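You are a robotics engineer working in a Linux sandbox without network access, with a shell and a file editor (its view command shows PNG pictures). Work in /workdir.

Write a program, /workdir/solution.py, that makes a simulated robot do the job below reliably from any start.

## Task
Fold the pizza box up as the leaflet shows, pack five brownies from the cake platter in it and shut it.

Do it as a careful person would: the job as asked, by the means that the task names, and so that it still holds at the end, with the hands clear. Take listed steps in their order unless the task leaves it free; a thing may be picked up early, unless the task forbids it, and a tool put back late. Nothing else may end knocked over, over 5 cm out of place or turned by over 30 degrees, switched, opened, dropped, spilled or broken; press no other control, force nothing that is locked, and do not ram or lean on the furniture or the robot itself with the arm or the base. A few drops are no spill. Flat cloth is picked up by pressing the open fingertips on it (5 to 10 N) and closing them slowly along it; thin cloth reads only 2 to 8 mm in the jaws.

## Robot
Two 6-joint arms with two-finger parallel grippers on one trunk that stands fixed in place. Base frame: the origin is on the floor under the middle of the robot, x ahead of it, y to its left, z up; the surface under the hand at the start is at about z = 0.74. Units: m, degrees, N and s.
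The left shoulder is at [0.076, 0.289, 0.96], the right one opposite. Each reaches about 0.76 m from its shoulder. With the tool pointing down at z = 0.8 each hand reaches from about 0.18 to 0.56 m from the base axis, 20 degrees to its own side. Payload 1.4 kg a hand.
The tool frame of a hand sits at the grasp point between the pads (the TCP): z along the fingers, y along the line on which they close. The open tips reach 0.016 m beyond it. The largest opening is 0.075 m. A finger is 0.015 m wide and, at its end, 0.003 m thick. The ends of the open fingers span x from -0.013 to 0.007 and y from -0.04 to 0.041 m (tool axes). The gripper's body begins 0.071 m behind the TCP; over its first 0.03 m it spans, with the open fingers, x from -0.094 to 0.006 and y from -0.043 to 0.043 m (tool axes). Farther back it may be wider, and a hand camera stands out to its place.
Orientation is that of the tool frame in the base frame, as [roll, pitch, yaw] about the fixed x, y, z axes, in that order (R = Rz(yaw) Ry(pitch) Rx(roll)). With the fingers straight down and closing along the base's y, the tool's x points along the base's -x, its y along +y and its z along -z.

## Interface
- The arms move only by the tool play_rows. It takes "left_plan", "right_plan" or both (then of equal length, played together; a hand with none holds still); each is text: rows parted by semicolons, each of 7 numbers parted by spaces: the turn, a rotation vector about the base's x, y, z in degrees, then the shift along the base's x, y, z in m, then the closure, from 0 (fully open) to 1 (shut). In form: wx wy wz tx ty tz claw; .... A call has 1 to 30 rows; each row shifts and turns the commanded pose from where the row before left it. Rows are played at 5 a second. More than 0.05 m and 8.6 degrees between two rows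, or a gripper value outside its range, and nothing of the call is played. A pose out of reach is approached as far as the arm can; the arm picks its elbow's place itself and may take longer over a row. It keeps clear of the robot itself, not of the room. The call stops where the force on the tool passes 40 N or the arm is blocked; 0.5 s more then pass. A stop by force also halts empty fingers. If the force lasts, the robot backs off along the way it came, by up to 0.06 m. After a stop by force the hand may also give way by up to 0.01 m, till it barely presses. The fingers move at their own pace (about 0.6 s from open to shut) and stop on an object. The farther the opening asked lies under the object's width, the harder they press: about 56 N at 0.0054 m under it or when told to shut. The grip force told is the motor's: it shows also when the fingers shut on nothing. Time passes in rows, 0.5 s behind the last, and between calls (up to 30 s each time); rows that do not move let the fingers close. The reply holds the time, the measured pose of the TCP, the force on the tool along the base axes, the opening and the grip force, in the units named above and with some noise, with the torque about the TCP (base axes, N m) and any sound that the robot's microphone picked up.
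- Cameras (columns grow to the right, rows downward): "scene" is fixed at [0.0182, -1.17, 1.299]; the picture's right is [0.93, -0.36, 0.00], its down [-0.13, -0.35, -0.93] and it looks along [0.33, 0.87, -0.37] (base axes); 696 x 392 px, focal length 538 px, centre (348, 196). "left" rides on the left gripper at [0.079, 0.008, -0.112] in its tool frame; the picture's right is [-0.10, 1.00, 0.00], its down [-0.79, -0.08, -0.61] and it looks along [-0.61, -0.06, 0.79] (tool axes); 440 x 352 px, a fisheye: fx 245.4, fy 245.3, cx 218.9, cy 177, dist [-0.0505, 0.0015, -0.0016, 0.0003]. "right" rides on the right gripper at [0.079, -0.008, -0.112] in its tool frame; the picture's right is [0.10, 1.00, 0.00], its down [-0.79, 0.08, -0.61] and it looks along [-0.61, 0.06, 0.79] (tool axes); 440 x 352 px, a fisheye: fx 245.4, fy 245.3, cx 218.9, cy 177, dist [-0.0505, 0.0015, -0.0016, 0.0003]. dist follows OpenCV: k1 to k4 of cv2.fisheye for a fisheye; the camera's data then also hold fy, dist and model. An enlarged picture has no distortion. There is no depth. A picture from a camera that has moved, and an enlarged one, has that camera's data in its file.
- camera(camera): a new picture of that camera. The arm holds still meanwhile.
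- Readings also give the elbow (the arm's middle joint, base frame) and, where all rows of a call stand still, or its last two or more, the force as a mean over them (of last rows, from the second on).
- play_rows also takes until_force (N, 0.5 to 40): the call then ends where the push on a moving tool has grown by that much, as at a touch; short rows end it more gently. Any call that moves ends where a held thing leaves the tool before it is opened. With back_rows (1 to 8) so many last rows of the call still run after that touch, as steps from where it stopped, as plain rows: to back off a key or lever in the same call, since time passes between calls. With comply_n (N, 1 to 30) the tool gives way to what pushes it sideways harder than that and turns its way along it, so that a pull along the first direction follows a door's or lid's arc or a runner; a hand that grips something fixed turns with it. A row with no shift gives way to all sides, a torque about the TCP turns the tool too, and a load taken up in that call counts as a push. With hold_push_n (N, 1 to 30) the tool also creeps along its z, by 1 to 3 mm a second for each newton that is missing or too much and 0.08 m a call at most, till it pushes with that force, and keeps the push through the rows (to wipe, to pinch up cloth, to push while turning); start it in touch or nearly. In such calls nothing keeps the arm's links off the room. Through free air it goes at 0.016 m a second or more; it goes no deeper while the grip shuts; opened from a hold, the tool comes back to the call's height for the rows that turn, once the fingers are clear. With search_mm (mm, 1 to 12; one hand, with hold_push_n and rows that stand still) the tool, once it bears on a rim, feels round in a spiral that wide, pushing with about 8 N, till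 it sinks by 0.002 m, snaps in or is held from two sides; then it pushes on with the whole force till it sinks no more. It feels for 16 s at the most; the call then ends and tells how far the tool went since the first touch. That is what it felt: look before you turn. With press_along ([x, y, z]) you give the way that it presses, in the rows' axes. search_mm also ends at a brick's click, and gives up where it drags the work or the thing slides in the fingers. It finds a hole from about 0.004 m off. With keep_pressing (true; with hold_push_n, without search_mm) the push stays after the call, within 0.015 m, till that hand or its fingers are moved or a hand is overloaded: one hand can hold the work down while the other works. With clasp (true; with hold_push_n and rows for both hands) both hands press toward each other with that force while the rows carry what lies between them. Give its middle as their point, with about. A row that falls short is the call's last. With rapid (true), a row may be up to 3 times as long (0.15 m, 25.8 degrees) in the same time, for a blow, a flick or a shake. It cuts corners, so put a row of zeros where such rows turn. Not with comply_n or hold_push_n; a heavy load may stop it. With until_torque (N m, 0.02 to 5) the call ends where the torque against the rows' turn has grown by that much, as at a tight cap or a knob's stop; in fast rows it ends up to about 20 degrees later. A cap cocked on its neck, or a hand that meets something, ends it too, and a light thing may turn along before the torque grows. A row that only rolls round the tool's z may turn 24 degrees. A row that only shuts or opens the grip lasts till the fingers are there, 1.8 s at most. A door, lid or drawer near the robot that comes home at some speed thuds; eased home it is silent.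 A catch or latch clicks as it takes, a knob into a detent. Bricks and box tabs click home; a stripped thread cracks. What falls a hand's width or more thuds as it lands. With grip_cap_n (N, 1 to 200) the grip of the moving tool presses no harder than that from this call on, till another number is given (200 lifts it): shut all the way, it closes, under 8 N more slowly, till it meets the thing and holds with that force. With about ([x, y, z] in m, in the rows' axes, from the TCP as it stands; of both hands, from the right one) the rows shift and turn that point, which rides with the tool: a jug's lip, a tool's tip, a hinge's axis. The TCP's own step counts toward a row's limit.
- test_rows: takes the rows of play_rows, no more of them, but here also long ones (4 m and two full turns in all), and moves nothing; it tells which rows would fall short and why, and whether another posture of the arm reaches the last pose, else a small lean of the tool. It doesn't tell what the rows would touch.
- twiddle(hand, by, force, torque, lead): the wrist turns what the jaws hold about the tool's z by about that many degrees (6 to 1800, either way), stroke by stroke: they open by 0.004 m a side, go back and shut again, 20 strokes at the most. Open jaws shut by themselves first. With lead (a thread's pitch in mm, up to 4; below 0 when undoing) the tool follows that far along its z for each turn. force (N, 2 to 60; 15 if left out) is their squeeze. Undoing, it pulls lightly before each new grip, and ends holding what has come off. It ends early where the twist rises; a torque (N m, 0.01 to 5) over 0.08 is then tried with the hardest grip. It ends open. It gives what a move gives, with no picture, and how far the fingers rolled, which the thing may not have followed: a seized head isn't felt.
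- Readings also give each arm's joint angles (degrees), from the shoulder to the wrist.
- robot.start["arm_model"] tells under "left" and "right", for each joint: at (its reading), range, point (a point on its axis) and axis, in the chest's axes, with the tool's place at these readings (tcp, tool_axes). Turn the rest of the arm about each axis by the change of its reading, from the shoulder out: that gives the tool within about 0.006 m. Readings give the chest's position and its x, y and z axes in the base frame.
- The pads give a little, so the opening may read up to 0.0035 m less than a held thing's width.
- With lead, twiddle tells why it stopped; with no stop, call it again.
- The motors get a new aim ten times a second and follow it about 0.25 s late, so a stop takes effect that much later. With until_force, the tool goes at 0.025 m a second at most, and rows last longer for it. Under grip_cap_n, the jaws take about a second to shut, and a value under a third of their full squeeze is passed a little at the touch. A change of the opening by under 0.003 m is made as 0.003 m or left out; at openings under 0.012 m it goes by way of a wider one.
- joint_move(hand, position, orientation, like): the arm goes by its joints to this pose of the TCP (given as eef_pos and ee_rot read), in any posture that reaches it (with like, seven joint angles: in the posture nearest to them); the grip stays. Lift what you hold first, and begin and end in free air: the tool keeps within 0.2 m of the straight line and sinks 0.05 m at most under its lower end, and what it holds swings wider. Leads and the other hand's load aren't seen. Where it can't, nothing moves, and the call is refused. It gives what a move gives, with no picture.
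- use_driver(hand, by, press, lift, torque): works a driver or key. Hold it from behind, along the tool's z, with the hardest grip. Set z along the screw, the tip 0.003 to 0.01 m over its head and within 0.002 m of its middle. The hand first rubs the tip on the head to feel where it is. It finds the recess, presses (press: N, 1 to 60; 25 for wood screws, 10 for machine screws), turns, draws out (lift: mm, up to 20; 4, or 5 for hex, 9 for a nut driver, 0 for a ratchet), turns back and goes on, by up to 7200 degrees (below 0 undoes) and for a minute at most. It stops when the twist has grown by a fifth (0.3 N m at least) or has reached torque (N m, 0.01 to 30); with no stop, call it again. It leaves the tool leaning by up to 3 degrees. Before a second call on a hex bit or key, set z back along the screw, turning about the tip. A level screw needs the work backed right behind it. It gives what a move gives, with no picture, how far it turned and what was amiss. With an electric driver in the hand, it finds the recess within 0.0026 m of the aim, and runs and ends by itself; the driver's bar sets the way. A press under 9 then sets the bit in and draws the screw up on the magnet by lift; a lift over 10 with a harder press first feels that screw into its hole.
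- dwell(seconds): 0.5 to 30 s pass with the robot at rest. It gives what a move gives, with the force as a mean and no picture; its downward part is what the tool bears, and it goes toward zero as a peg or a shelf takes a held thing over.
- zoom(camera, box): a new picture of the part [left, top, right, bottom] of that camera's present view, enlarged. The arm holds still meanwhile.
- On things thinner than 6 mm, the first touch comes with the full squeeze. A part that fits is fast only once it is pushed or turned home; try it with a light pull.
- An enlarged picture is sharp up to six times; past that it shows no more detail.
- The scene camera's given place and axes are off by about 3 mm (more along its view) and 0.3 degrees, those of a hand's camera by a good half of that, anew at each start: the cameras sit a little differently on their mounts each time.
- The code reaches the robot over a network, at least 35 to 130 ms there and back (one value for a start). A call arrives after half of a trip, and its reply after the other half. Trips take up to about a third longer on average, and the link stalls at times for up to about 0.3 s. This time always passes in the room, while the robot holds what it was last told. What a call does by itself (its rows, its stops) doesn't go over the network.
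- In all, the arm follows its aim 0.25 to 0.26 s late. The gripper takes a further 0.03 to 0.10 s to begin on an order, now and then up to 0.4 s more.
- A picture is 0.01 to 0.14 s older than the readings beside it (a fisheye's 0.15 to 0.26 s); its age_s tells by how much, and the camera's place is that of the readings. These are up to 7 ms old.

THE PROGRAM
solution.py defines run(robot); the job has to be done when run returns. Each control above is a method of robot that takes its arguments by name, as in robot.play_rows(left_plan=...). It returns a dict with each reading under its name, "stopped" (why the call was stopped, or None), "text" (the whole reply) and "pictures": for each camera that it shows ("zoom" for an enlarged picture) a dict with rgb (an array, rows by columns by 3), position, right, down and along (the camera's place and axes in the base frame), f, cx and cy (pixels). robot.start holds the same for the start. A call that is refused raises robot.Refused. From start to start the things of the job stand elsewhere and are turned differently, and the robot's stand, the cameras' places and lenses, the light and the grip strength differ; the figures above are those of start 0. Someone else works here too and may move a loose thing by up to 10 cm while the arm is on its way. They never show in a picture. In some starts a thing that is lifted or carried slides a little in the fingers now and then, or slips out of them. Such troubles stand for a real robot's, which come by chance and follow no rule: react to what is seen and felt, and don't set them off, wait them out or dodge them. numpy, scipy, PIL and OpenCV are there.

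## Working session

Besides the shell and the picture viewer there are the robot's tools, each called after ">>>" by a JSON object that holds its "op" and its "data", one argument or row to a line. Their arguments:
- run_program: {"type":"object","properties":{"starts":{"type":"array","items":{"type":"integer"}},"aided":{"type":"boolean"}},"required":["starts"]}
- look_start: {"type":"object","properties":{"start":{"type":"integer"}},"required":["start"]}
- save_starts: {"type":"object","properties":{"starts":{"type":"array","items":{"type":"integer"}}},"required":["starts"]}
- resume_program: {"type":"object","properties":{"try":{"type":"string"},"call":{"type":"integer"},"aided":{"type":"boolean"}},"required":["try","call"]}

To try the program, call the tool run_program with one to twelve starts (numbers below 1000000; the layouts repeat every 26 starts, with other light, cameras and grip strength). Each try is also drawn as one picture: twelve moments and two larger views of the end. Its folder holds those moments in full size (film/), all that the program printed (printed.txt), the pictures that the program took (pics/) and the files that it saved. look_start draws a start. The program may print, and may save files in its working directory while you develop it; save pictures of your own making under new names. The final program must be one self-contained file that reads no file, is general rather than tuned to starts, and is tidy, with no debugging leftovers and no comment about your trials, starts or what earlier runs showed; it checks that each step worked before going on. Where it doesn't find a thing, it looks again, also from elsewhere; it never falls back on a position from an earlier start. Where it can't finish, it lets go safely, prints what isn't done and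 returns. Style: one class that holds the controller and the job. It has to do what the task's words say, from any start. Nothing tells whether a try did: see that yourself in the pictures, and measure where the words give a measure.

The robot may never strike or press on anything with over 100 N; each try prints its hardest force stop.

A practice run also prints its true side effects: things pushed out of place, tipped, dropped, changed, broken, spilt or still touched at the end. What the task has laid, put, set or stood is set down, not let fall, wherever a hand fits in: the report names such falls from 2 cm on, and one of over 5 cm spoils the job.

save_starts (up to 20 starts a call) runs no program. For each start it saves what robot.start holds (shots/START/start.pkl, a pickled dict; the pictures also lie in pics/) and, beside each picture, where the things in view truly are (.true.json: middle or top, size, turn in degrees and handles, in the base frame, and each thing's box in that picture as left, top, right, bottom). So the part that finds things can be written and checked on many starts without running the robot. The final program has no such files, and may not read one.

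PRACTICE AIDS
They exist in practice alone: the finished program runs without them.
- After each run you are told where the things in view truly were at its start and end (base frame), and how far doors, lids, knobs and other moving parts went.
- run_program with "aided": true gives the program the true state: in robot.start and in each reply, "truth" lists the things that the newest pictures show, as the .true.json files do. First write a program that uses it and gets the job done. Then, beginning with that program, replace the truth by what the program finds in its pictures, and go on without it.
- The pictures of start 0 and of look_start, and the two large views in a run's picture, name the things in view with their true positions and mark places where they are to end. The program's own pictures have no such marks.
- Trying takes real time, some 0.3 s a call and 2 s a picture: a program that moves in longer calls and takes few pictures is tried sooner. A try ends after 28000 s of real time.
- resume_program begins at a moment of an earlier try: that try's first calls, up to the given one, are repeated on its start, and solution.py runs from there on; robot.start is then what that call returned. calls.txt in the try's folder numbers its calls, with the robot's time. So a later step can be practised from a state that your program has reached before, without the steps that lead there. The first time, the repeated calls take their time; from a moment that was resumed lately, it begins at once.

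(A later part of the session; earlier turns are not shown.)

```bash
cd /workdir; cat src/b_see.py src/c_move.py
```

```text
class GiveUp(Exception):
    """The job cannot be carried on."""


Way = namedtuple('Way', 'tcp tool width wrench')                # a waypoint: true pose, opening, push on the world
Choice = namedtuple('Choice', 'cost hand phases')               # one way to do a step; phases() gives lists of waypoints
Brace = namedtuple('Brace', 'spot tool press')                  # how shut fingers hold the box down, in the box frame


def stack(ways):
    return Way(*map(np.array, zip(*ways)))


def lifted(way, height):
    """The same pose, so much higher and touching nothing."""
    return way._replace(tcp=way.tcp + height * Z, wrench=0 * way.wrench)


class PizzaBoxJob:
    """Estimates where the box and the hands truly are, moves the soft arms, and does the job."""

    def __init__(self, robot):
        self.robot, self.reading = robot, robot.start
        self.root = {hand: vec(0.06, y, 0) + robot.start['chest position'] for hand, y in zip(HANDS, (0.3, -0.3))}
        self.state = np.zeros(TILT + 1)
        self.state[BOX] = 0.4, 0, 0
        self.spread = np.diag(np.r_[ARM_SPREAD, ARM_SPREAD, 0.2, 0.2, 0.5, [0.003] * len(HINGES), WOBBLE_SPREAD, 0] ** 2)
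        self.sighted, self.loose = set(), []
        self.lag = {hand: np.zeros(6) for hand in HANDS}
        self.aim, self.command, self.joints, self.bracing = {}, {}, {}, {}
        for hand in HANDS:
            self.rebase(hand, self.width(hand))

    # ------------------------------------------------------------ where things are

    def width(self, hand):
        return self.reading[hand + '_grip_width']

    def read_pose(self, hand):
        return (np.array(self.reading[hand + '_eef_pos']),
                Rotation.from_euler('xyz', self.reading[hand + '_ee_rot'], degrees=True).as_matrix())

    def true_pose(self, hand, state=None, loaded=False):
        """The TCP's pose in the base frame, with the arm's errors taken out of the reading."""
        errors = (self.state if state is None else state)[ARM[hand]]
        q = inverse(self.root[hand], *self.read_pose(hand))[0]
        jacobian, weight = forward(self.root[hand], q)[2:4]
        q = q + errors[:6] + errors[6:12] * weight
        if loaded:
            q = q + FLEX * jacobian.T @ np.r_[self.reading[hand + '_contact_force'], self.reading[hand + '_ft_torque']] / STIFFNESS
        return forward(self.root[hand] + errors[12:15], q)[:2]

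    def box_frame(self, state=None):
        x, y, yaw, tilt = (self.state if state is None else state)[np.r_[BOX, TILT]]
        level = spin(yaw * Z)
        axes = level @ spin(-tilt * X)
        return vec(x, y, TABLE) + (level - axes) @ (0.103 * Y), axes

    def in_box(self, hand, tip):
        """Where a point of the tool is in the box frame, and the tool's orientation there."""
        tcp, tool = self.true_pose(hand, loaded=True)
        origin, axes = self.box_frame()
        return (tcp + tool @ tip - origin) @ axes, axes.T @ tool

    def angle(self, hinge):
        return np.degrees(self.state[FOLDS][HINGES.index(hinge)])

    def doubt(self, hinge):
        index = FOLDS.start + HINGES.index(hinge)
        return np.degrees(np.sqrt(self.spread[index, index]))

    def reset(self, index, value, spread):
        """Put a fresh guess in the place of a part of the state."""
        index = np.atleast_1d(np.arange(len(self.state))[index])
        self.state[index] = value
        self.spread[index, :] = self.spread[:, index] = 0
        self.spread[index, index] = np.square(spread)

    def expect(self, hinge, degrees, spread):
        self.reset(FOLDS.start + HINGES.index(hinge), np.radians(degrees), np.radians(spread))

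    def disturb(self, shift=0.006, degrees=2):
        """The box has been touched and may have slid by about so much."""
        self.spread[BOX, BOX] += np.diag(vec(shift, shift, np.radians(degrees)) ** 2)
        self.spread[FOLDS, FOLDS] += np.diag(np.radians(1.5 * (self.state[FOLDS] > 0.1)) ** 2)

    def mount(self, hand, picture, state):
        """The camera's place and axes in the tool frame."""
        tcp, tool = self.read_pose(hand)
        errors = state[ARM[hand]]
        axes = tool.T @ np.stack([picture['right'], picture['down'], picture['along']], 1)
        return (picture['position'] - tcp) @ tool + errors[15:18], spin(errors[18:21]) @ axes

    def eye(self, hand, picture, state):
        """The camera's place and axes in the base frame."""
        tcp, tool = self.true_pose(hand, state, loaded=np.any(self.aim[hand].wrench))
        place, axes = self.mount(hand, picture, state)
        return tcp + tool @ place + state[WOBBLE][:3], spin(state[WOBBLE][3:]) @ tool @ axes

    def eye_in_box(self, hand, picture, state):
        place, axes = self.eye(hand, picture, state)
        origin, box = self.box_frame(state)
        return (place - origin) @ box, box.T @ axes

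    def slopes(self, function, state, hand):
        """Derivatives of a function of the state, by the entries that bear on this hand's camera."""
        value = function(state)
        result = np.zeros((len(value), len(state)))
        for index in np.r_[ARM[hand], BOX, WOBBLE, TILT]:
            nudged = state.copy()
            nudged[index] += 1e-5
            result[:, index] = (function(nudged) - value) / 1e-5
        return result

    def solve(self, state, slopes, misses, weights):
        """One step of the iterated Kalman filter: the state and spread that explain the misses at state."""
        information = slopes.T @ (slopes * weights[:, None])
        spread = np.linalg.solve(np.eye(len(state)) + self.spread @ information, self.spread)
        step = spread @ (slopes.T @ (weights * (misses + slopes @ (state - self.state))))
        return self.state + step, (spread + spread.T) / 2

    def learn_fingertips(self, hand, picture):
        """Calibrate the camera's mount on the two fingertips, if both are seen against the card."""
        tips = np.array([[0.0058, side * (self.width(hand) / 2 + 0.002), 0.0148] for side in (-1, 1)])

        def pixels(state):
            place, axes = self.mount(hand, picture, state)
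            return project(picture, (tips - place) @ axes).ravel()

        planes = colour_planes(picture['rgb'])
        found = [find_fingertip(planes, pixel) for pixel in pixels(self.state).reshape(2, 2)]
        if all(pixel is not None for pixel in found):
            misses = np.ravel(found) - pixels(self.state)
            if np.abs(misses).max() < 11:
                self.state, self.spread = self.solve(self.state, self.slopes(pixels, self.state, hand), misses,
                                                     1 / vec(2, 1, 2, 1) ** 2)

    def fit(self, hand, picture, state, reaches):
        """Fit the box's outline to a picture, from a first guess: state, spread, share and count of matches."""
        planes = colour_planes(picture['rgb'])
        spread = self.spread
        for reach in reaches:
            place, axes = self.eye_in_box(hand, picture, state)
            shape = fold_blank(state[FOLDS])
            panel, point, aside, along, bare = outline_from(shape, place)
            panel, point, aside, along = panel[bare], point[bare], aside[bare], along[bare]
            pixel = project(picture, (point - place) @ axes)
            gradient = np.stack([project(picture, (point + 1e-5 * e - place) @ axes) - pixel for e in np.eye(3)], -1) / 1e-5
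            normal = np.einsum('nij,nj->ni', gradient, along)[:, ::-1] * [-1, 1]
            normal *= (np.sign(np.einsum('ni,nij,nj->n', normal, gradient, aside)) / np.linalg.norm(normal, axis=1))[:, None]
            offset, found, clear = find_edges(planes, pixel, normal, reach)
            if found.sum() < 12:
                return state, spread, 0, 0
            pull = np.einsum('ni,nij->nj', normal, gradient)[found]
            panel, point, offset = panel[found], point[found], offset[found]

            def pose(trial):
                moved, turned = self.eye_in_box(hand, picture, trial)
                return np.r_[moved, rotvec_of(turned @ axes.T)]

            slopes = -np.c_[pull, np.cross(point - place, pull)] @ self.slopes(pose, state, hand)
            for number, hinge in enumerate(HINGES):
                rotation, shift = shape[0][number + 1], shape[1][number + 1]
                swing = np.cross(rotation @ np.cross(PANELS[hinge].outward, Z), point - rotation @ PANELS[hinge].hinge - shift)
                slopes[:, FOLDS.start + number] = (pull * swing).sum(1) * MOVED_BY[panel, number]
            better = state
            for _ in range(3):
                left = offset - slopes @ (better - state)
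                weights = 1 / (1 + (left / (reach / 4)) ** 2) / max(1.2, reach / 2) ** 2
                better, spread = self.solve(state, slopes, offset, weights)
            state = better
        matches = np.sum(np.abs(left) < 1.5)
        return state, spread, matches / max(np.sum(clear | found), 1), matches

    def from_above(self, hand, picture, height, corner, size, pitch):
        """The picture as laid on a level plane: rows run along the base's x and columns along its y."""
        place, axes = self.eye(hand, picture, self.state)
        rows, columns = np.indices(size)
        points = np.stack([corner[0] + rows * pitch, corner[1] + columns * pitch, np.full(size, TABLE + height)], -1)
        pixels = project(picture, (points - place) @ axes).astype(np.float32)
        return cv2.remap(picture['rgb'], pixels[..., 0], pixels[..., 1], cv2.INTER_LINEAR)

    def search(self, hand, picture):
        """Guesses of the state, with the box wherever on the table its shape matches the picture best."""
        pitch, corner, half = 0.005, vec(-0.3, -0.85), 90
        _, warmth, light = colour_planes(self.from_above(hand, picture, CARD, corner, (280, 340), pitch))
        evidence = np.where(warmth > 0.13, 1, np.where(light > DARK, -1, 0)).astype(np.float32)
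        eye = self.eye_in_box(hand, picture, self.state)[0]
        grid = np.stack([*(np.indices((2 * half + 1,) * 2) - half) * pitch, np.zeros((2 * half + 1,) * 2)], -1)
        shadow = np.isfinite(cast(fold_blank(self.state[FOLDS]), eye, grid.reshape(-1, 3) - eye))
        shadow = shadow.reshape(grid.shape[:2]).astype(np.float32)
        template = 2 * shadow - cv2.dilate(shadow, np.ones((9, 9)))
        guesses = []
        for yaw in range(-60, 61, 4):
            turned = cv2.warpAffine(template, cv2.getRotationMatrix2D((half, half), yaw, 1), template.shape)
            _, score, _, (column, row) = cv2.minMaxLoc(cv2.matchTemplate(evidence, turned, cv2.TM_CCORR))
            guesses.append((score, *(corner + (vec(row, column) + half) * pitch), np.radians(yaw)))
        return max(guesses)[1:]

    def scan(self, hand, picture, state, hinge):
        """The state with this hinge at the angle whose silhouette agrees best with the picture."""
        _, warmth, light = colour_planes(picture['rgb'])
        place, axes = self.eye_in_box(hand, picture, state)
        index, moved = FOLDS.start + HINGES.index(hinge), MOVED_BY[RIM_PANEL, HINGES.index(hinge)]
        trials = np.repeat(state[None], 41, 0)
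        trials[:, index] = np.maximum(self.state[index] + np.radians(self.doubt(hinge)) * np.linspace(-3, 3, 41), 0)
        shapes = [fold_blank(trial[FOLDS]) for trial in trials]
        owner, inset = RIM_PANEL[moved][::2], (RIM_POINT - 0.002 * RIM_OUT)[moved][::2]
        rays = np.concatenate([np.einsum('nij,nj->ni', turns[owner], inset) + shifts[owner] for turns, shifts in shapes]) - place
        pixels = project(picture, rays @ axes)
        evidence = np.where(sample(warmth, pixels) > 0.13, 1, np.where(sample(light, pixels) > DARK, -1, 0))
        scores = vec(*(evidence @ np.isfinite(cast(shape, place, rays)) for shape in shapes))
        return trials[np.argmax(scores - np.linspace(-3, 3, 41) ** 2)]

    def observe(self, hand, picture):
        """Update the estimate from a picture. Tells whether the box was found in it."""
        self.reset(WOBBLE, 0, WOBBLE_SPREAD)
        kept = self.state.copy(), self.spread.copy()
        for anew in (True,) if hand not in self.sighted else (False, True):
            if anew:
                self.reset(BOX, self.search(hand, picture), vec(0.03, 0.03, 0.1))
            state = self.fit(hand, picture, self.state.copy(), (28, 20, 12, 7) if anew else (14, 8, 5))[0]
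            for hinge in HINGES:
                if self.doubt(hinge) > 5:
                    state = self.scan(hand, picture, state, hinge)
            state, spread, share, matches = self.fit(hand, picture, state, (7, 4, 3, 3))
            self.match = share, matches, anew
            if share > 0.6 and matches > 40:
                self.state, self.spread = state, spread
                self.sighted.add(hand)
                return True
        self.state, self.spread = kept
        return False

    def find_brownies(self, hand, picture, height, near, reach):
        """The brownies that lie so high over the table, within reach (x, y) of a place: x, y, yaw and certainty."""
        pitch, corner = 0.002, near - reach - BROWNIE[0]
        view = self.from_above(hand, picture, height + BROWNIE[2], corner, tuple((2 * (near - corner) / pitch).astype(int)), pitch)
        return find_squares(find_cake(view), round(BROWNIE[0] / pitch)) * [pitch, pitch, 1, 1] + [*corner, 0, 0]

    def snap(self, hand):
        return self.robot.camera(camera=hand)['pictures'][hand]

    def look(self, hand):
        """Find the box from where the hand is, or else from farther off."""
        side = 1 if hand == 'left' else -1
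        for view in (None, (0.3, 0.1 * side, 0), (0.3, 0.25 * side, -40 * side), (0.3, -0.05 * side, -20 * side)):
            if view:
                self.let_go()
                self.glide(hand, Way(vec(*view[:2], TABLE + 0.23), attitude(view[2], -10), self.aim[hand].width, np.zeros(6)))
            picture = self.snap(hand)
            if self.observe(hand, picture):
                return picture
        raise GiveUp('the box is not to be seen')

    # ------------------------------------------------------------ what the arms can reach

    def way(self, point, tool, width, tip=TIP, force=NONE, at=None):
        """A waypoint, given in the box frame: the tool's point tip is there, and pushes with force (or at does)."""
        origin, axes = self.box_frame()
        tool = axes @ tool
        arm, force = np.broadcast_arrays(tool @ (tip if at is None else at), force @ axes.T)
        return Way(origin + point @ axes.T - tool @ tip, tool, width, np.concatenate([force, np.cross(arm, force)], -1))

    def carried(self, way, place):
        """The waypoint as it would be if the box stood at this place (x, y, yaw)."""
        swing = spin((place[..., 2:] - self.state[BOX][2]) * Z)
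        return Way(place * [1, 1, 0] + TABLE * Z + apply(swing, way.tcp - self.box_frame()[0]), swing @ way.tool, way.width,
                   np.concatenate([apply(swing, way.wrench[..., :3]), apply(swing, way.wrench[..., 3:])], -1))

    def motor_angles(self, hand, way):
        """The joints' readings at a waypoint, how far the command must lie beyond them, and the reach to spare."""
        errors = self.state[ARM[hand]]
        q, spare = inverse(self.root[hand] + errors[12:15], way.tcp, way.tool)
        jacobian, weight = forward(self.root[hand], q)[2:4]
        give = apply(undo(jacobian), way.wrench) / STIFFNESS
        strain = np.linalg.norm(apply(jacobian[..., :3, :], give), axis=-1)
        give = give * (MOST_STRAIN / np.maximum(strain, MOST_STRAIN))[..., None]
        return q - errors[:6] - errors[6:12] * weight + FLEX * give, give, np.minimum(spare - 0.004, 0.4 * (0.125 - strain))

    def margin(self, hand, way):
        """How far a waypoint is within the arm's limits, in degrees of its joints or in mm."""
        q, give, spare = self.motor_angles(hand, way)
        tcp, tool, *_, forearm = forward(self.root[hand], q + give)
        hull = tcp[..., None, :] + HULL @ undo(tool)
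        ledge = (outside(hull, *LEDGE) - LEDGE_GAP - 0.012 * (np.abs(hull[..., 1]) > 0.22)).min(-1)
        ledge = np.minimum(ledge, outside(hull - self.root[hand], *COLUMN).min(-1) - LEDGE_GAP)
        for points, gap in ((hull, 0.046), (np.array([[0, 1], [0.25, 0.75], [0.5, 0.5]]) @ forearm, 0.09)):
            ledge = np.minimum(ledge, np.linalg.norm(points[..., :2] - POLE, axis=-1).min(-1) - gap)
        joints = [np.minimum(a - JOINT_RANGE[:, 0], JOINT_RANGE[:, 1] - a).min(-1) for a in (q, q + give)]
        elbow = np.minimum(q, q + give)[..., 2] - ELBOW_BEND - np.radians(8)
        return np.minimum(1000 * np.minimum(spare, ledge), np.degrees(np.min([elbow, *joints], 0)))

    def occupied(self, hand, way, commanded=False):
        """The room that an arm takes up at a waypoint, as the robot reckons it."""
        q, give, _ = self.motor_angles(hand, way)
        tcp, tool, *_, forearm = forward(self.root[hand], q + give * commanded)
        halves = BULK[1] + np.asarray(way.width)[..., None, None] * np.outer(X, Y / 2)
        corners = (BULK[0][:, None] + halves[..., None, :] * CORNERS).reshape(*halves.shape[:-2], -1, 3)
        shares = np.linspace(0.4, 1, 4)
        return tcp, tool, halves, tcp[..., None, :] + corners @ undo(tool), np.c_[1 - shares, shares] @ forearm

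    @staticmethod
    def between(one, other):
        """The gap in mm between two arms, each as occupied gives it."""
        gaps = [np.linalg.norm(one[4][..., None, :] - other[4][..., None, :, :], axis=-1).min((-1, -2)) - 0.09]
        for (tcp, tool, halves, _, _), (*_, corners, forearm) in ((one, other), (other, one)):
            for points, radius in ((corners, 0), (forearm, 0.04)):
                local = (points - tcp[..., None, :]) @ tool
                gaps += [outside(local, middle, halves[..., k, None, :]).min(-1) - radius for k, middle in enumerate(BULK[0])]
        return 1000 * np.min(gaps, 0)

    def leeway(self, way, points):
        """The gap in mm between a hand at a waypoint and points that are given in the box frame."""
        origin, axes = self.box_frame()
        local = (origin + np.r_[points, [-Z]] @ axes.T - way.tcp[..., None, :]) @ way.tool
        body = np.minimum(outside(local, vec(-0.044, 0, -0.13), vec(0.05, 0.06, 0.07)),
                          outside(local, vec(0.05, 0, -0.125), vec(0.05, 0.02, 0.025)))
        local[..., 1] = np.abs(np.abs(local[..., 1]) - np.asarray(way.width)[..., None] / 2)
        normals, distances = finger_faces(0)
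        return 1000 * np.minimum((local @ normals.T - distances).max(-1), body).min(-1)

    # ------------------------------------------------------------ moving the arms

    def rebase(self, hand, width, stopped=False):
        """Take the arm's present pose as the start of its next move."""
        q = inverse(self.root[hand], *self.read_pose(hand))[0]
        beyond = self.lag[hand]
        if stopped:
            felt = np.r_[self.reading[hand + '_contact_force'], self.reading[hand + '_ft_torque']]
            beyond = -forward(self.root[hand], q)[2].T @ felt / STIFFNESS
        self.joints[hand], self.command[hand] = q, forward(self.root[hand], q + beyond)[:2]
        self.aim[hand] = Way(*self.true_pose(hand), width, np.zeros(6))

    def row_count(self, hand, way, step, by_joints):
        ends = sum(self.motor_angles(hand, stack([self.aim[hand], way]))[:2])
        tcp, tool = forward(self.root[hand], ends)[:2]
        swing = np.abs(ends[1] - ends[0]).max() / 0.23 if by_joints else np.linalg.norm(rotvec_of(tool[1] @ tool[0].T)) / 0.115
        return int(max(np.linalg.norm(tcp[1] - tcp[0]) / step, abs(way.width - self.aim[hand].width) / step, swing)) + 1

    def row(self, hand, way, share, by_joints):
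        """The row that goes on to this share of the leg to a waypoint. It allows for the joints' give and friction."""
        start = self.aim[hand]
        tcp, width, wrench = (start[k] + share * (way[k] - start[k]) for k in (0, 2, 3))
        if by_joints:
            first, last = sum(self.motor_angles(hand, stack([start, way]))[:2])
            q, give = first + (last - first) * (1 - np.cos(np.pi * share) + 2 * share) / 4, 0
        else:
            tool = spin(share * rotvec_of(way.tool @ start.tool.T)) @ start.tool
            q, give, _ = self.motor_angles(hand, Way(tcp, tool, width, wrench))
        self.lag[hand] = np.clip(self.lag[hand] + 3 * (q - self.joints[hand]), -FRICTION_LAG, FRICTION_LAG)
        (from_tcp, from_tool), (tcp, tool) = self.command[hand], forward(self.root[hand], q + give + self.lag[hand])[:2]
        self.joints[hand], self.command[hand] = q, (tcp, tool)
        return np.r_[np.degrees(rotvec_of(tool @ from_tool.T)), tcp - from_tcp, np.clip(1 - width / OPEN, 0, 1)]

    def move(self, plans, step=0.035, still=0, by_joints=False, **options):
        """Play each hand's waypoints, in step with the other's. Tells whether they were played to their end."""
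        rows, legs = [], []
        for leg in range(max(map(len, plans.values()))):
            ends = {hand: ways[min(leg, len(ways) - 1)] for hand, ways in plans.items()}
            count = max(self.row_count(hand, end, step, by_joints) for hand, end in ends.items())
            for share in np.arange(1, count + 1) / count:
                row = np.array([self.row(hand, end, share, by_joints) for hand, end in ends.items()])
                size = max(np.linalg.norm(row[:, :3], axis=1).max() / 8.5, np.linalg.norm(row[:, 3:6], axis=1).max() / 0.049)
                parts = int(size / (3 if by_joints else 1)) + 1
                rows += [row / ([parts] * 6 + [1])] * parts
                legs += [leg] * parts
            self.aim.update(ends)
        rows = np.array(rows + [rows[-1] * ([0] * 6 + [1])] * still)
        if still:                                          # the fingers answer sooner than the arm
            rows[1:, :, 6] = rows[:-1, :, 6].copy()
        for first in range(0, len(rows), 30):
            texts = {hand + '_plan': ';'.join(' '.join('%.5f' % value for value in row) for row in rows[first:first + 30, number])
                     for number, hand in enumerate(plans)}
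            self.reading = self.robot.play_rows(**texts, **options, **({'rapid': True} if by_joints else {}))
            if self.reading['stopped'] or 'out of reach' in self.reading['text']:
                self.recover(plans)
                slipped = re.search(r'row (\d+).*held thing left', self.reading['stopped'] or '')
                leg = legs[min(first + int(slipped.group(1)), len(legs)) - 1] if slipped else None
                return bool(slipped) and self.move({hand: ways[min(leg, len(ways) - 1):] for hand, ways in plans.items()},
                                                   step, still, by_joints, **options)
        return True

    def recover(self, moved):
        """After a call that fell short, go on from where the arms are, and press on the box again."""
        told = self.reading
        for hand in HANDS:
            held = self.aim[hand]
            if hand in moved or told['stopped']:
                self.rebase(hand, held.width, stopped=True)
                brace = self.bracing.pop(hand, None)
                if brace is not None:
                    self.move({hand: [held._replace(tcp=self.aim[hand].tcp)]})
                    self.bracing[hand] = brace
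        self.reading = {**self.reading, 'stopped': told['stopped']}

    def settle(self, plans, tolerance=0.002, **options):
        """Move through free air, and correct the last pose till it is met. Tells whether it nearly is."""
        self.move(plans, still=1, **options)
        for attempt in range(3):
            for hand, ways in plans.items():
                self.rebase(hand, ways[-1].width)
            miss = max(np.linalg.norm(self.aim[hand].tcp - ways[-1].tcp) for hand, ways in plans.items())
            if miss < tolerance or attempt == 2:
                return miss < max(tolerance, 0.005)
            self.move({hand: ways[-1:] for hand, ways in plans.items()}, still=1)

    def glide(self, hand, way, tolerance=0.02, **others):
        """Travel to a waypoint in free air, over the top of the box; the other hand travels along or makes room."""
        other, start = OTHER[hand], self.aim[hand]
        if not others and other not in self.bracing:
            path = stack([end._replace(tcp=tcp) for end in (start, way) for tcp in np.linspace(start.tcp, way.tcp, 6)[2:]])
            if self.between(self.occupied(hand, path), self.occupied(other, self.aim[other])).min() < 15:
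                self.park(other)
        return self.settle({name: self.over_the_box(name, end) for name, end in {hand: way, **others}.items()},
                           tolerance, step=0.06, by_joints=True)

    def over_the_box(self, hand, way):
        height = TABLE + max(0.045 + self.rim()[:, 2].max(), 0.075)
        return [lifted(end, max(height - end.tcp[2], 0)) for end in (self.aim[hand], way) if end.tcp[2] < height - 0.01] + [way]

    def park(self, hand):
        spot = Way(vec(0.3, 0.45 if hand == 'left' else -0.45, TABLE + 0.24), attitude(), OPEN, np.zeros(6))
        if np.linalg.norm(self.aim[hand].tcp - spot.tcp) > 0.03:
            self.settle({hand: self.over_the_box(hand, spot)}, 0.03, step=0.06, by_joints=True)
```

```bash
cd /workdir; cat src/d_job.py src/e_two.py
```

```text
    # ------------------------------------------------------------ laying the box ready for a step

    def survey(self):
        """Find the blank, and calibrate both arms on it from several sides."""
        for hand in HANDS:
            self.reset(BOX, self.search(hand, self.reading['pictures'][hand]), vec(0.03, 0.03, 0.1))
        for hand, side in zip(HANDS, (1, -1)):
            self.park(OTHER[hand])
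            middle = self.state[BOX][1] - 0.09
            for x, y, height, yaw, pitch in ((0.3, 0.05, 0.24, 0, -15), (0.33, 0.17, 0.16, -80, 0), (0.36, 0.05, 0.1, 35, 5)):
                self.glide(hand, Way(vec(x, np.clip(middle * side + y, -0.03, 0.35) * side, TABLE + height),
                                     attitude(yaw * side, pitch), OPEN, np.zeros(6)))
                self.learn_fingertips(hand, self.look(hand))
        self.nearest = self.state[BOX][0] - 0.06       # the table is known only where the blank has lain

    def rim(self, hinge=None, angle=None):
        """Points on the edges of all panels, in the box frame; a hinge may be supposed to stand at another angle."""
        folds = self.state[FOLDS].copy()
        if hinge:
            folds[HINGES.index(hinge)] = np.radians(angle)
        turns, shifts = fold_blank(folds)
        return apply(turns[RIM_PANEL], RIM_POINT) + shifts[RIM_PANEL]

    def obstacles(self, hinge=None):
        """Points on the raised panels that stay where they are, and points that the hinge's panels pass through."""
        moved = MOVED_BY[RIM_PANEL, HINGES.index(hinge)] if hinge else np.zeros(len(RIM_PANEL), bool)
        fixed = self.rim()[~moved]
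        swept = [self.rim(hinge, angle)[moved][::3] for angle in range(15, 170, 15) if hinge and hinge != 'front wall']
        return fixed[fixed[:, 2] > 0.008][::2], np.concatenate([np.zeros((0, 3))] + swept)

    def brace_way(self, brace, force=NONE):
        return self.way(brace.spot, brace.tool, 0, force=force - brace.press * Z)

    def braces(self, hand, spots, press, obstacles):
        """The ways in which a hand can press on one of the spots without touching the obstacles, and their costs."""
        side = 1 if hand == 'right' else -1
        x, y, yaw, pitch, roll = np.array([(*spot, yaw, *tilt) for spot, yaw, tilt in product(
            spots, (0, 45, -45, 90, -90), ((0, 0), (18, 0), (0, 18), (18, 18), (32, 10), (0, 30)))]).T
        found = Brace(np.c_[x, y, np.full(len(x), CARD)], turn(Y, -pitch) @ turn(X, side * roll) @ attitude(side * yaw), press)
        gap = self.leeway(self.brace_way(found), obstacles)
        fits = gap >= min(gap.max(), 6)
        cost = 0.015 * np.abs(yaw) + 0.08 * np.hypot(pitch, roll) + 0.3 * np.maximum(14 - gap, 0)
        return Brace(found.spot[fits], found.tool[fits], press), cost[fits]

    def room(self, places):
        """How many mm the box would have to spare at these places, toward the platter and the table's edge."""
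        rim = self.rim()[::2]
        far = (rim[:, 0] * np.cos(places[:, 2:]) - rim[:, 1] * np.sin(places[:, 2:]) - 0.008 * (rim[:, 2] > 0.012)).max(1)
        return 1000 * np.minimum(self.platter_edge - far - places[:, 0], places[:, 0] - self.nearest + 0.01)

    def plan(self, choices, places, effort, spots, press, hinge):
        """The best of the places, the choices and the other hand's braces, and the least margin that goes with them."""
        def worth(margin):
            return np.minimum(np.minimum(margin, 14), 3 * margin)

        fixed, swept = self.obstacles(hinge)
        room, holders, best = self.room(places), {}, (-np.inf,)
        for choice in choices:
            phases, other = choice.phases(), OTHER[choice.hand]
            ways = stack(phases[0][:1] + [way for phase in phases[1:] for way in phase[::-5][::-1]])
            there = self.carried(ways, places[:, None])
            fingers = there.tcp + TIP[2] * there.tool[..., 2] + (ways.width[:, None] / 2 + 0.005) * np.abs(there.tool[..., 1])
            platter = 1000 * (self.platter_edge - fingers[..., 0] + 0.5 * np.maximum(fingers[..., 2] - TABLE - 0.03, 0))
            margin = np.minimum(self.margin(choice.hand, there), platter).min(1)
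            margin = np.minimum(np.minimum(margin, room), self.leeway(ways, fixed).min() + 3)
            cost = effort + choice.cost
            if (worth(margin) - cost).max() <= best[0] + (4 if press else 0):
                continue
            brace = None
            if press:
                if other not in holders:
                    options, costs = self.braces(other, spots, press, np.r_[fixed, swept])
                    holders[other] = options, costs, self.margin(other, self.carried(self.brace_way(options), places[:, None]))
                options, costs, reach = holders[other]
                likely = places[np.argmax(worth(np.minimum(margin, reach.max(1))) - cost)]
                worker = self.occupied(choice.hand, self.carried(Way(*(part[:, None] for part in ways)), likely), True)
                holder = self.carried(self.brace_way(options), likely)
                gap = np.min([*self.between(worker, self.occupied(other, holder)),
                              *self.between(worker, self.occupied(other, holder, True)),
                              *self.between([part[[0, -1]] for part in worker], self.occupied(other, lifted(holder, 0.09)))], 0)
                origin, axes = self.box_frame()
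                twist = np.abs(np.cross(ways.tcp[:, None] - origin - options.spot @ axes.T, ways.wrench[:, None, :3])[..., 2]).max(0)
                if other in self.bracing:
                    held = self.bracing[other]
                    costs = costs + 3 * np.any((options.spot != held.spot) | np.any(options.tool != held.tool, -1), -1)
                margin, cost = np.minimum(np.minimum(margin[:, None], reach), gap - 4), cost[:, None] + costs + 4 * twist
            index = np.unravel_index(np.argmax(worth(margin) - cost), margin.shape)
            if press:
                brace = Brace(options.spot[index[1]], options.tool[index[1]], press)
            best = max(best, (worth(margin[index]) - cost[index], margin[index], index[0], choice, brace), key=lambda entry: entry[0])
        return best[1:]

    def arrange(self, choices, spots=(), press=0, hinge=None, elsewhere=False):
        """Pick one of the choices, slide the box to where that is in reach, and bring the hands to their posts."""
        for attempt in range(4):
            here = self.state[BOX].copy()
            places = np.array([here, *product(np.arange(self.platter_edge - 0.11, self.nearest, -0.012),
                                              (0, 0.05, 0.1, 0.15), np.radians([0, -6, 6]))])[:None if attempt < 3 else 1]
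            away = np.abs(places - here)
            effort = (away @ [30, 10, 0] + np.abs(places - [0, 0.08, 0]) @ [0, 10, 12] + 7) * np.any(away, 1)
            effort += 40 * (away[:, 0] < 0.012) * (elsewhere and attempt == 0)
            margin, index, choice, brace = self.plan(choices, places[:1], effort[:1], spots, press, hinge)
            if margin < (3 if attempt else 9) or effort[0]:
                margin, index, choice, brace = self.plan(choices, places, effort, spots, press, hinge)
            if index == 0:
                break
            self.slide_box(places[index])
        if margin < -8:
            raise GiveUp('there is no place on the table where the box can be worked on')
        other = OTHER[choice.hand]
        if not (brace and other in self.bracing and all(map(np.array_equal, brace, self.bracing[other]))):
            self.let_go()
        self.glide(choice.hand, choice.phases()[0][0])
        if brace and not self.bracing:
            self.brace(other, brace)
        self.look(choice.hand)
        return choice

    def brace(self, hand, brace):
        """Bring the shut fingers down on the box and press."""
        way = self.brace_way(brace)
        if self.settle({hand: self.over_the_box(hand, lifted(way, 0.02))}, 0.006, step=0.06, by_joints=True):
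            self.move({hand: [lifted(way, height) for height in (0.012, 0.006, 0)]
                       + [way._replace(wrench=share * way.wrench) for share in (0.15, 0.35, 0.65, 1)]})
            self.bracing[hand] = brace

    def let_go(self):
        """Lift the hand that holds the box down, if one does."""
        for hand in list(self.bracing):
            del self.bracing[hand]
            way = self.aim[hand]._replace(tcp=self.true_pose(hand, loaded=True)[0])
            self.settle({hand: [self.aim[hand]._replace(wrench=0.4 * way.wrench), lifted(way, 0.006), lifted(way, 0.1)]}, 0.03)
            self.disturb(0.002, 0.5)

    def push(self, hand, ways, **options):
        """Move a hand against the box, while the hand that holds it down pushes back."""
        plans, other = {hand: ways}, OTHER[hand]
        if other in self.bracing:
            held, forces = self.aim[other], stack(ways).wrench[:, :3] * [-0.6, -0.6, 0] - self.bracing[other].press * Z
            plans[other] = [held._replace(wrench=np.r_[force, np.cross(held.tool @ TIP, force)]) for force in forces]
        return self.move(plans, **options)

    def slide_box(self, place):
        """Slide the box to a place (x, y, yaw) with a finger of each hand on it."""
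        self.let_go()
        start, braces = self.state[BOX].copy(), {}
        for hand, rows in (('left', (0.13, 0.04) if self.angle('wall top') < 4 else (0.04, 0)), ('right', (-0.24, -0.19))):
            options, costs = self.braces(hand, list(product((0, -0.04, 0.04), rows)), 12, self.obstacles()[0])
            margins = self.margin(hand, self.carried(self.brace_way(options), np.array([[start], [place]]))).min(0)
            best = np.argmax(np.minimum(margins, 14) - costs + 20 * np.abs(options.spot[:, 1] + 0.09))
            braces[hand] = Brace(options.spot[best], options.tool[best], 9)

        def touch(hand, height=0.0, force=NONE):
            return self.way(braces[hand].spot + height * Z, braces[hand].tool, 0, force=force)

        def touching():
            return {hand: brace._replace(spot=self.in_box(hand, TIP)[0] * [1, 1, 0] + CARD * Z) for hand, brace in braces.items()}

        self.glide('left', touch('left', 0.025), 0.008, right=touch('right', 0.025))
        self.move({hand: [touch(hand, *step) for step in ((0.014,), (0.007,), (0,), (0, -4 * Z), (0, -9 * Z))] for hand in HANDS})
        braces = touching()
        count = int(np.linalg.norm((place - start) * [1, 1, 0.25]) / 0.015) + 2
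        plans, pulls = {hand: [] for hand in HANDS}, {}
        for share in np.arange(1, count + 1) / count:
            self.state[BOX] = start + share * (place - start)
            for hand in HANDS:
                heading = np.r_[(place - start)[:2], 0] @ self.box_frame()[1] + (place - start)[2] * np.cross(Z, braces[hand].spot)
                pulls[hand] = 5 * heading / (np.linalg.norm(heading) + 0.002)
                plans[hand].append(self.brace_way(braces[hand], pulls[hand]))
        self.move(plans, still=1)
        for _ in range(2):
            short = {hand: braces[hand].spot - brace.spot for hand, brace in touching().items()}
            if max(map(np.linalg.norm, short.values())) > 0.004:
                pulls = {hand: pulls[hand] + 200 * short[hand] for hand in HANDS}
                self.move({hand: [self.brace_way(braces[hand], pulls[hand])] for hand in HANDS}, still=1)
        braces = touching()
        self.settle({hand: [touch(hand, force=-6 * Z), touch(hand, 0.005), touch(hand, 0.11)._replace(width=OPEN)]
                     for hand in HANDS}, 0.02)
        self.disturb(0.01, 3)
        for hand in HANDS:
            self.look(hand)

    # ------------------------------------------------------------ folding a panel that lies on the table

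    GRAB, LEAN, CRUSH, PINCH, TOP = 7, 6, 22, 13, 34

    @staticmethod
    def crease_line(hinge, along):
        """A point on a crease, the way across it to the panel's edge, and how far that is."""
        panel = PANELS[hinge]
        return (panel.hinge + along * np.abs(np.cross(panel.outward, Z)) + CARD / 2 * Z, panel.outward,
                ((panel.outline - panel.hinge) @ panel.outward).max() - 0.003 * (hinge == 'inner wall'))

    def pinch_phases(self, hinge, along, tool):
        """Waypoints to stand astride of a flat panel, to pinch it, to lean so that its edge lifts, and to let go."""
        origin, out, radius = self.crease_line(hinge, along)
        inset, outer = 0.0705 - radius, np.sign(tool[:, 1] @ out)

        def at(lean, width, press=0, shared=0, up=0.0, squeeze=0):
            inner_tip, outer_tip = (vec(-0.001, side * (width / 2 + 0.001), TIP[2]) for side in (-outer, outer))
            return self.way(origin - inset * out + (CARD / 2 + up) * Z, turn(np.cross(out, Z), lean) @ tool, width - squeeze,
                            inner_tip, -press * (Z + 0.15 * (lean > 0) * out), inner_tip + shared * (outer_tip - inner_tip))

        return [[at(0, OPEN, up=0.085), at(-2.3, OPEN, up=0.012)],
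                [at(-2.3, OPEN, up=up) for up in (0.008, 0.004, 0)] + [at(-2.3, OPEN, press, 0.3) for press in (4, 9, 14, 20)],
                [at(-2.3, OPEN, 20, 0.3, squeeze=0.0165)] * 4,
                [at(lean, 0.069, 20 - lean / 5, squeeze=0.02) for lean in np.linspace(0, self.TOP, 7)[1:]],
                [at(self.TOP, 0.072, 7), at(self.TOP, OPEN, 4), at(self.TOP, OPEN, up=0.005), at(15, OPEN, up=0.03), at(0, OPEN, up=0.085)]]

    def pinch(self, hand, phases):
        above, down, grip, lean, away = phases
        if self.settle({hand: above[1:]}, 0.0025) and self.move({hand: down}) and self.move({hand: grip}, grip_cap_n=self.PINCH):
            self.move({hand: lean}, step=0.05, grip_cap_n=self.PINCH)
        self.settle({hand: away}, 0.03, grip_cap_n=200)
        self.disturb(0.004, 1.5)

    def sweep_phases(self, hinge, along, tool, bend):
        """Waypoints for the outer finger: down beside a panel whose edge is off the table, over with it, and back."""
        origin, out, radius = self.crease_line(hinge, along)
        tool = turn(np.cross(Z, out), self.LEAN) @ tool
        tip = vec(-0.001, np.sign(tool[:, 1] @ out) * OPEN / 2, TIP[2])

        def at(angle, push=0.0, off=0.0, up=0.0):
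            radial, back = cos(angle) * out + sin(angle) * Z, sin(angle) * out - cos(angle) * Z
            overlap = np.interp(angle, (50, 85), (radius * sin(10), 0.012)) * (radial if angle > 84 else Z + sin(self.LEAN) * out)
            turning = np.interp(angle, (10, 60, 90, 130, 160), (2.5, 3.5, 5, 6, self.CRUSH if 'side' in hinge else 8))
            slant = np.interp(angle, (10, 50, 84, 100), (np.degrees(np.arcsin(2.5 / self.GRAB)), 50, 84, 90))
            return self.way(origin + radius * radial + CARD / 2 * sin(angle) * back - overlap + off * out + up * Z,
                            tool, OPEN, tip, -push * turning * (back + radial * cos(slant) / sin(slant)))

        rest = 0.6 * (bend - 15) - 10 * ('side' in hinge)
        return [[at(10, off=0.009, up=0.03), at(10, off=0.009, up=0.012)],
                [at(10, off=0.009), at(10), at(10, 0.5)] + [at(angle, 1) for angle in np.linspace(10, bend, 17)],
                [at(angle, 0.3) for angle in np.linspace(bend - 8, rest, 4)] + [at(rest, off=0.01), at(rest, off=0.01, up=0.07)]]

    def sweep(self, hand, hinge, phases):
        """Push a panel over. Tells how far it went, as the finger feels it."""
        above, over, back = phases
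        if self.settle({hand: above}, 0.003):
            self.stroke(hand, over)
        origin, out, _ = self.crease_line(hinge, 0)
        tool = self.in_box(hand, TIP)[1]
        felt = self.in_box(hand, TIP + np.sign(tool[:, 1] @ out) * self.width(hand) / 2 * Y)[0] - origin
        self.push(hand, back[:-1])
        self.settle({hand: back[-1:]}, 0.03)
        self.disturb(0.005, 2)
        return np.degrees(np.arctan2(felt[2] - CARD / 2, felt @ out)) % 360

    def stroke(self, hand, over):
        self.push(hand, over, still=4)

    def crease_phases(self, hinge, along, tool, bend):
        return self.pinch_phases(hinge, along, tool) + self.sweep_phases(hinge, along, tool, bend)

    def crease(self, hinge, span, spots, goal, bend):
        """Fold a panel over, far enough for it to spring back to goal."""
        for attempt in range(5):
            choices = [Choice(10 * abs(along), hand, partial(self.crease_phases, hinge, along, attitude(yaw), bend))
                       for along, hand, yaw in product(span, HANDS, (90, -90) if PANELS[hinge].outward[0] else (0, 180))]
            choice = self.arrange(choices, spots, 22, hinge, elsewhere=attempt == 2)
            hand, flat = choice.hand, self.angle(hinge) < 45
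            if flat:
                self.pinch(hand, choice.phases()[:5])
                self.expect(hinge, 10, 4)
                self.look(hand)
            felt = self.sweep(hand, hinge, choice.phases()[5:])
            self.say('felt', felt)
            if 'side' in hinge and flat and felt > 164:
                self.expect(hinge, 5, 4)
            else:
                self.expect(hinge, *((0.6 * (min(felt, 148) - 10), 5) if 'side' in hinge else (60, 20)))
            self.look(hand)
            if self.angle(hinge) > goal:
                return
        raise GiveUp('the %s does not stay up' % hinge)

    # ------------------------------------------------------------ the ears

    def behind(self, hinge, angle, spot, tool, off=0.0, push=0.0):
        """The waypoint at which the shut fingers touch the back of a panel, their tip by a spot of the flat blank."""
        folds, number = self.state[FOLDS].copy(), NAMES.index(hinge)
        folds[number - 1] = np.radians(angle)
        rotation, shift = (part[number] for part in fold_blank(folds))
        tip, back = rotation @ spot + shift, -rotation[:, 2]
        normals, distances = finger_faces(0)
        edge = (RIM_POINT[RIM_PANEL == number] @ rotation.T + shift - tip) @ tool + TIP
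        rates = normals @ (back @ tool)
        crossings = (edge @ normals.T - distances) / np.where(np.abs(rates) < 1e-6, 1e-6, rates)
        enter, leave = np.where(rates > -1e-6, crossings, -1).max(1), np.where(rates > -1e-6, 1, crossings).min(1)
        clear = max([np.abs(back @ tool) @ vec(0.008, 0.003, 0), *leave[leave > enter]])
        return self.way(tip + (clear + CARD / 2 + off) * back, tool, 0, force=-push * back)

    def nudge_phases(self, hinge, spot, tool, bend, rest):
        """Waypoints to come down behind a standing panel, to push it till it is bent so far, and to let it spring back."""
        start = self.angle(hinge)
        down = self.behind(hinge, start, spot, tool, 0.012)
        back = [self.behind(hinge, bend + share * (rest - bend), spot, tool, 0.008 * share) for share in (0.33, 0.67, 1)]
        return [[lifted(down, 0.075), lifted(down, 0.04)], [down],
                [self.behind(hinge, angle, spot, tool, push=1.5 * (angle - start) / (bend - start))
                 for angle in np.linspace(start, bend, int(abs(bend - start) / 12) + 2)],
                back + [lifted(back[-1], 0.08)]]

    def nudge(self, hand, hinge, spot, tools, bend, rest):
        """Push a standing panel over with the shut fingers, in the best of some (cost, orientation) pairs."""
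        choices = [Choice(cost, hand, partial(self.nudge_phases, hinge, spot, tool, bend, rest)) for cost, tool in tools]
        spots = list(product((0, -0.03), np.array([0.04, 0.07, 0.135]) * (-1 if hand == 'left' else 1)))
        above, down, over, back = self.arrange(choices, spots, 14, hinge if 'ear' in hinge else None).phases()
        if self.settle({hand: above[1:]}, 0.004) and self.move({hand: down}, step=0.02):
            self.move({hand: over}, still=2)
        self.settle({hand: back}, 0.03)
        self.disturb(0.003, 1)

    def fold_ear(self, ear, bend):
        """Fold an ear in, with the fingers turned to lie flat on it at the end."""
        panel = PANELS[ear]
        across, along = np.sign(panel.hinge[:2])
        hand = 'left' if along > 0 else 'right'
        tools = [(0.2 * pitch + 0.05 * (60 - yaw), turn(Y, -pitch) @ attitude(yaw * across * along))
                 for pitch, yaw in product((0, 15, 30), (60, 30, 0))]
        self.nudge(hand, ear, panel.hinge + 0.04 * panel.outward + 0.002 * across * X, tools, bend, 0.6 * (bend - 15) + 8)
        self.expect(ear, 0.6 * (bend - 15), 12)
        self.expect(panel.parent, min(self.angle(panel.parent), 75), 4)
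        self.look(hand)

    def straighten(self, side):
        """Push a side upright, from where it springs back less far than it stood."""
        across = np.sign(PANELS[side].hinge[0])
        tools = [(0.1 * pitch + 0.02 * abs(yaw), turn(Y, -pitch) @ attitude(yaw)) for pitch, yaw in product((0, 15, 30), (0, 45, -45, 90))]
        self.nudge('left', side, vec(across * 0.135, 0.07, 0), tools, 98, 80)
        self.expect(side, 83, 4)

    def fold_sides(self):
        for side, k in (('far', 1), ('near', -1)):
            self.crease(side + ' side', (0, 0.04, -0.04, 0.075, -0.075),
                        list(product((0.02 * k, -0.02 * k, -0.06 * k), (-0.085, -0.05, 0, 0.05, 0.085))), 72, 168)

    def fold_ears(self):
        for end, side in product(('back', 'front'), ('far', 'near')):
            self.fold_ear('%s %s ear' % (side, end), self.EAR)

    EAR = 155
```

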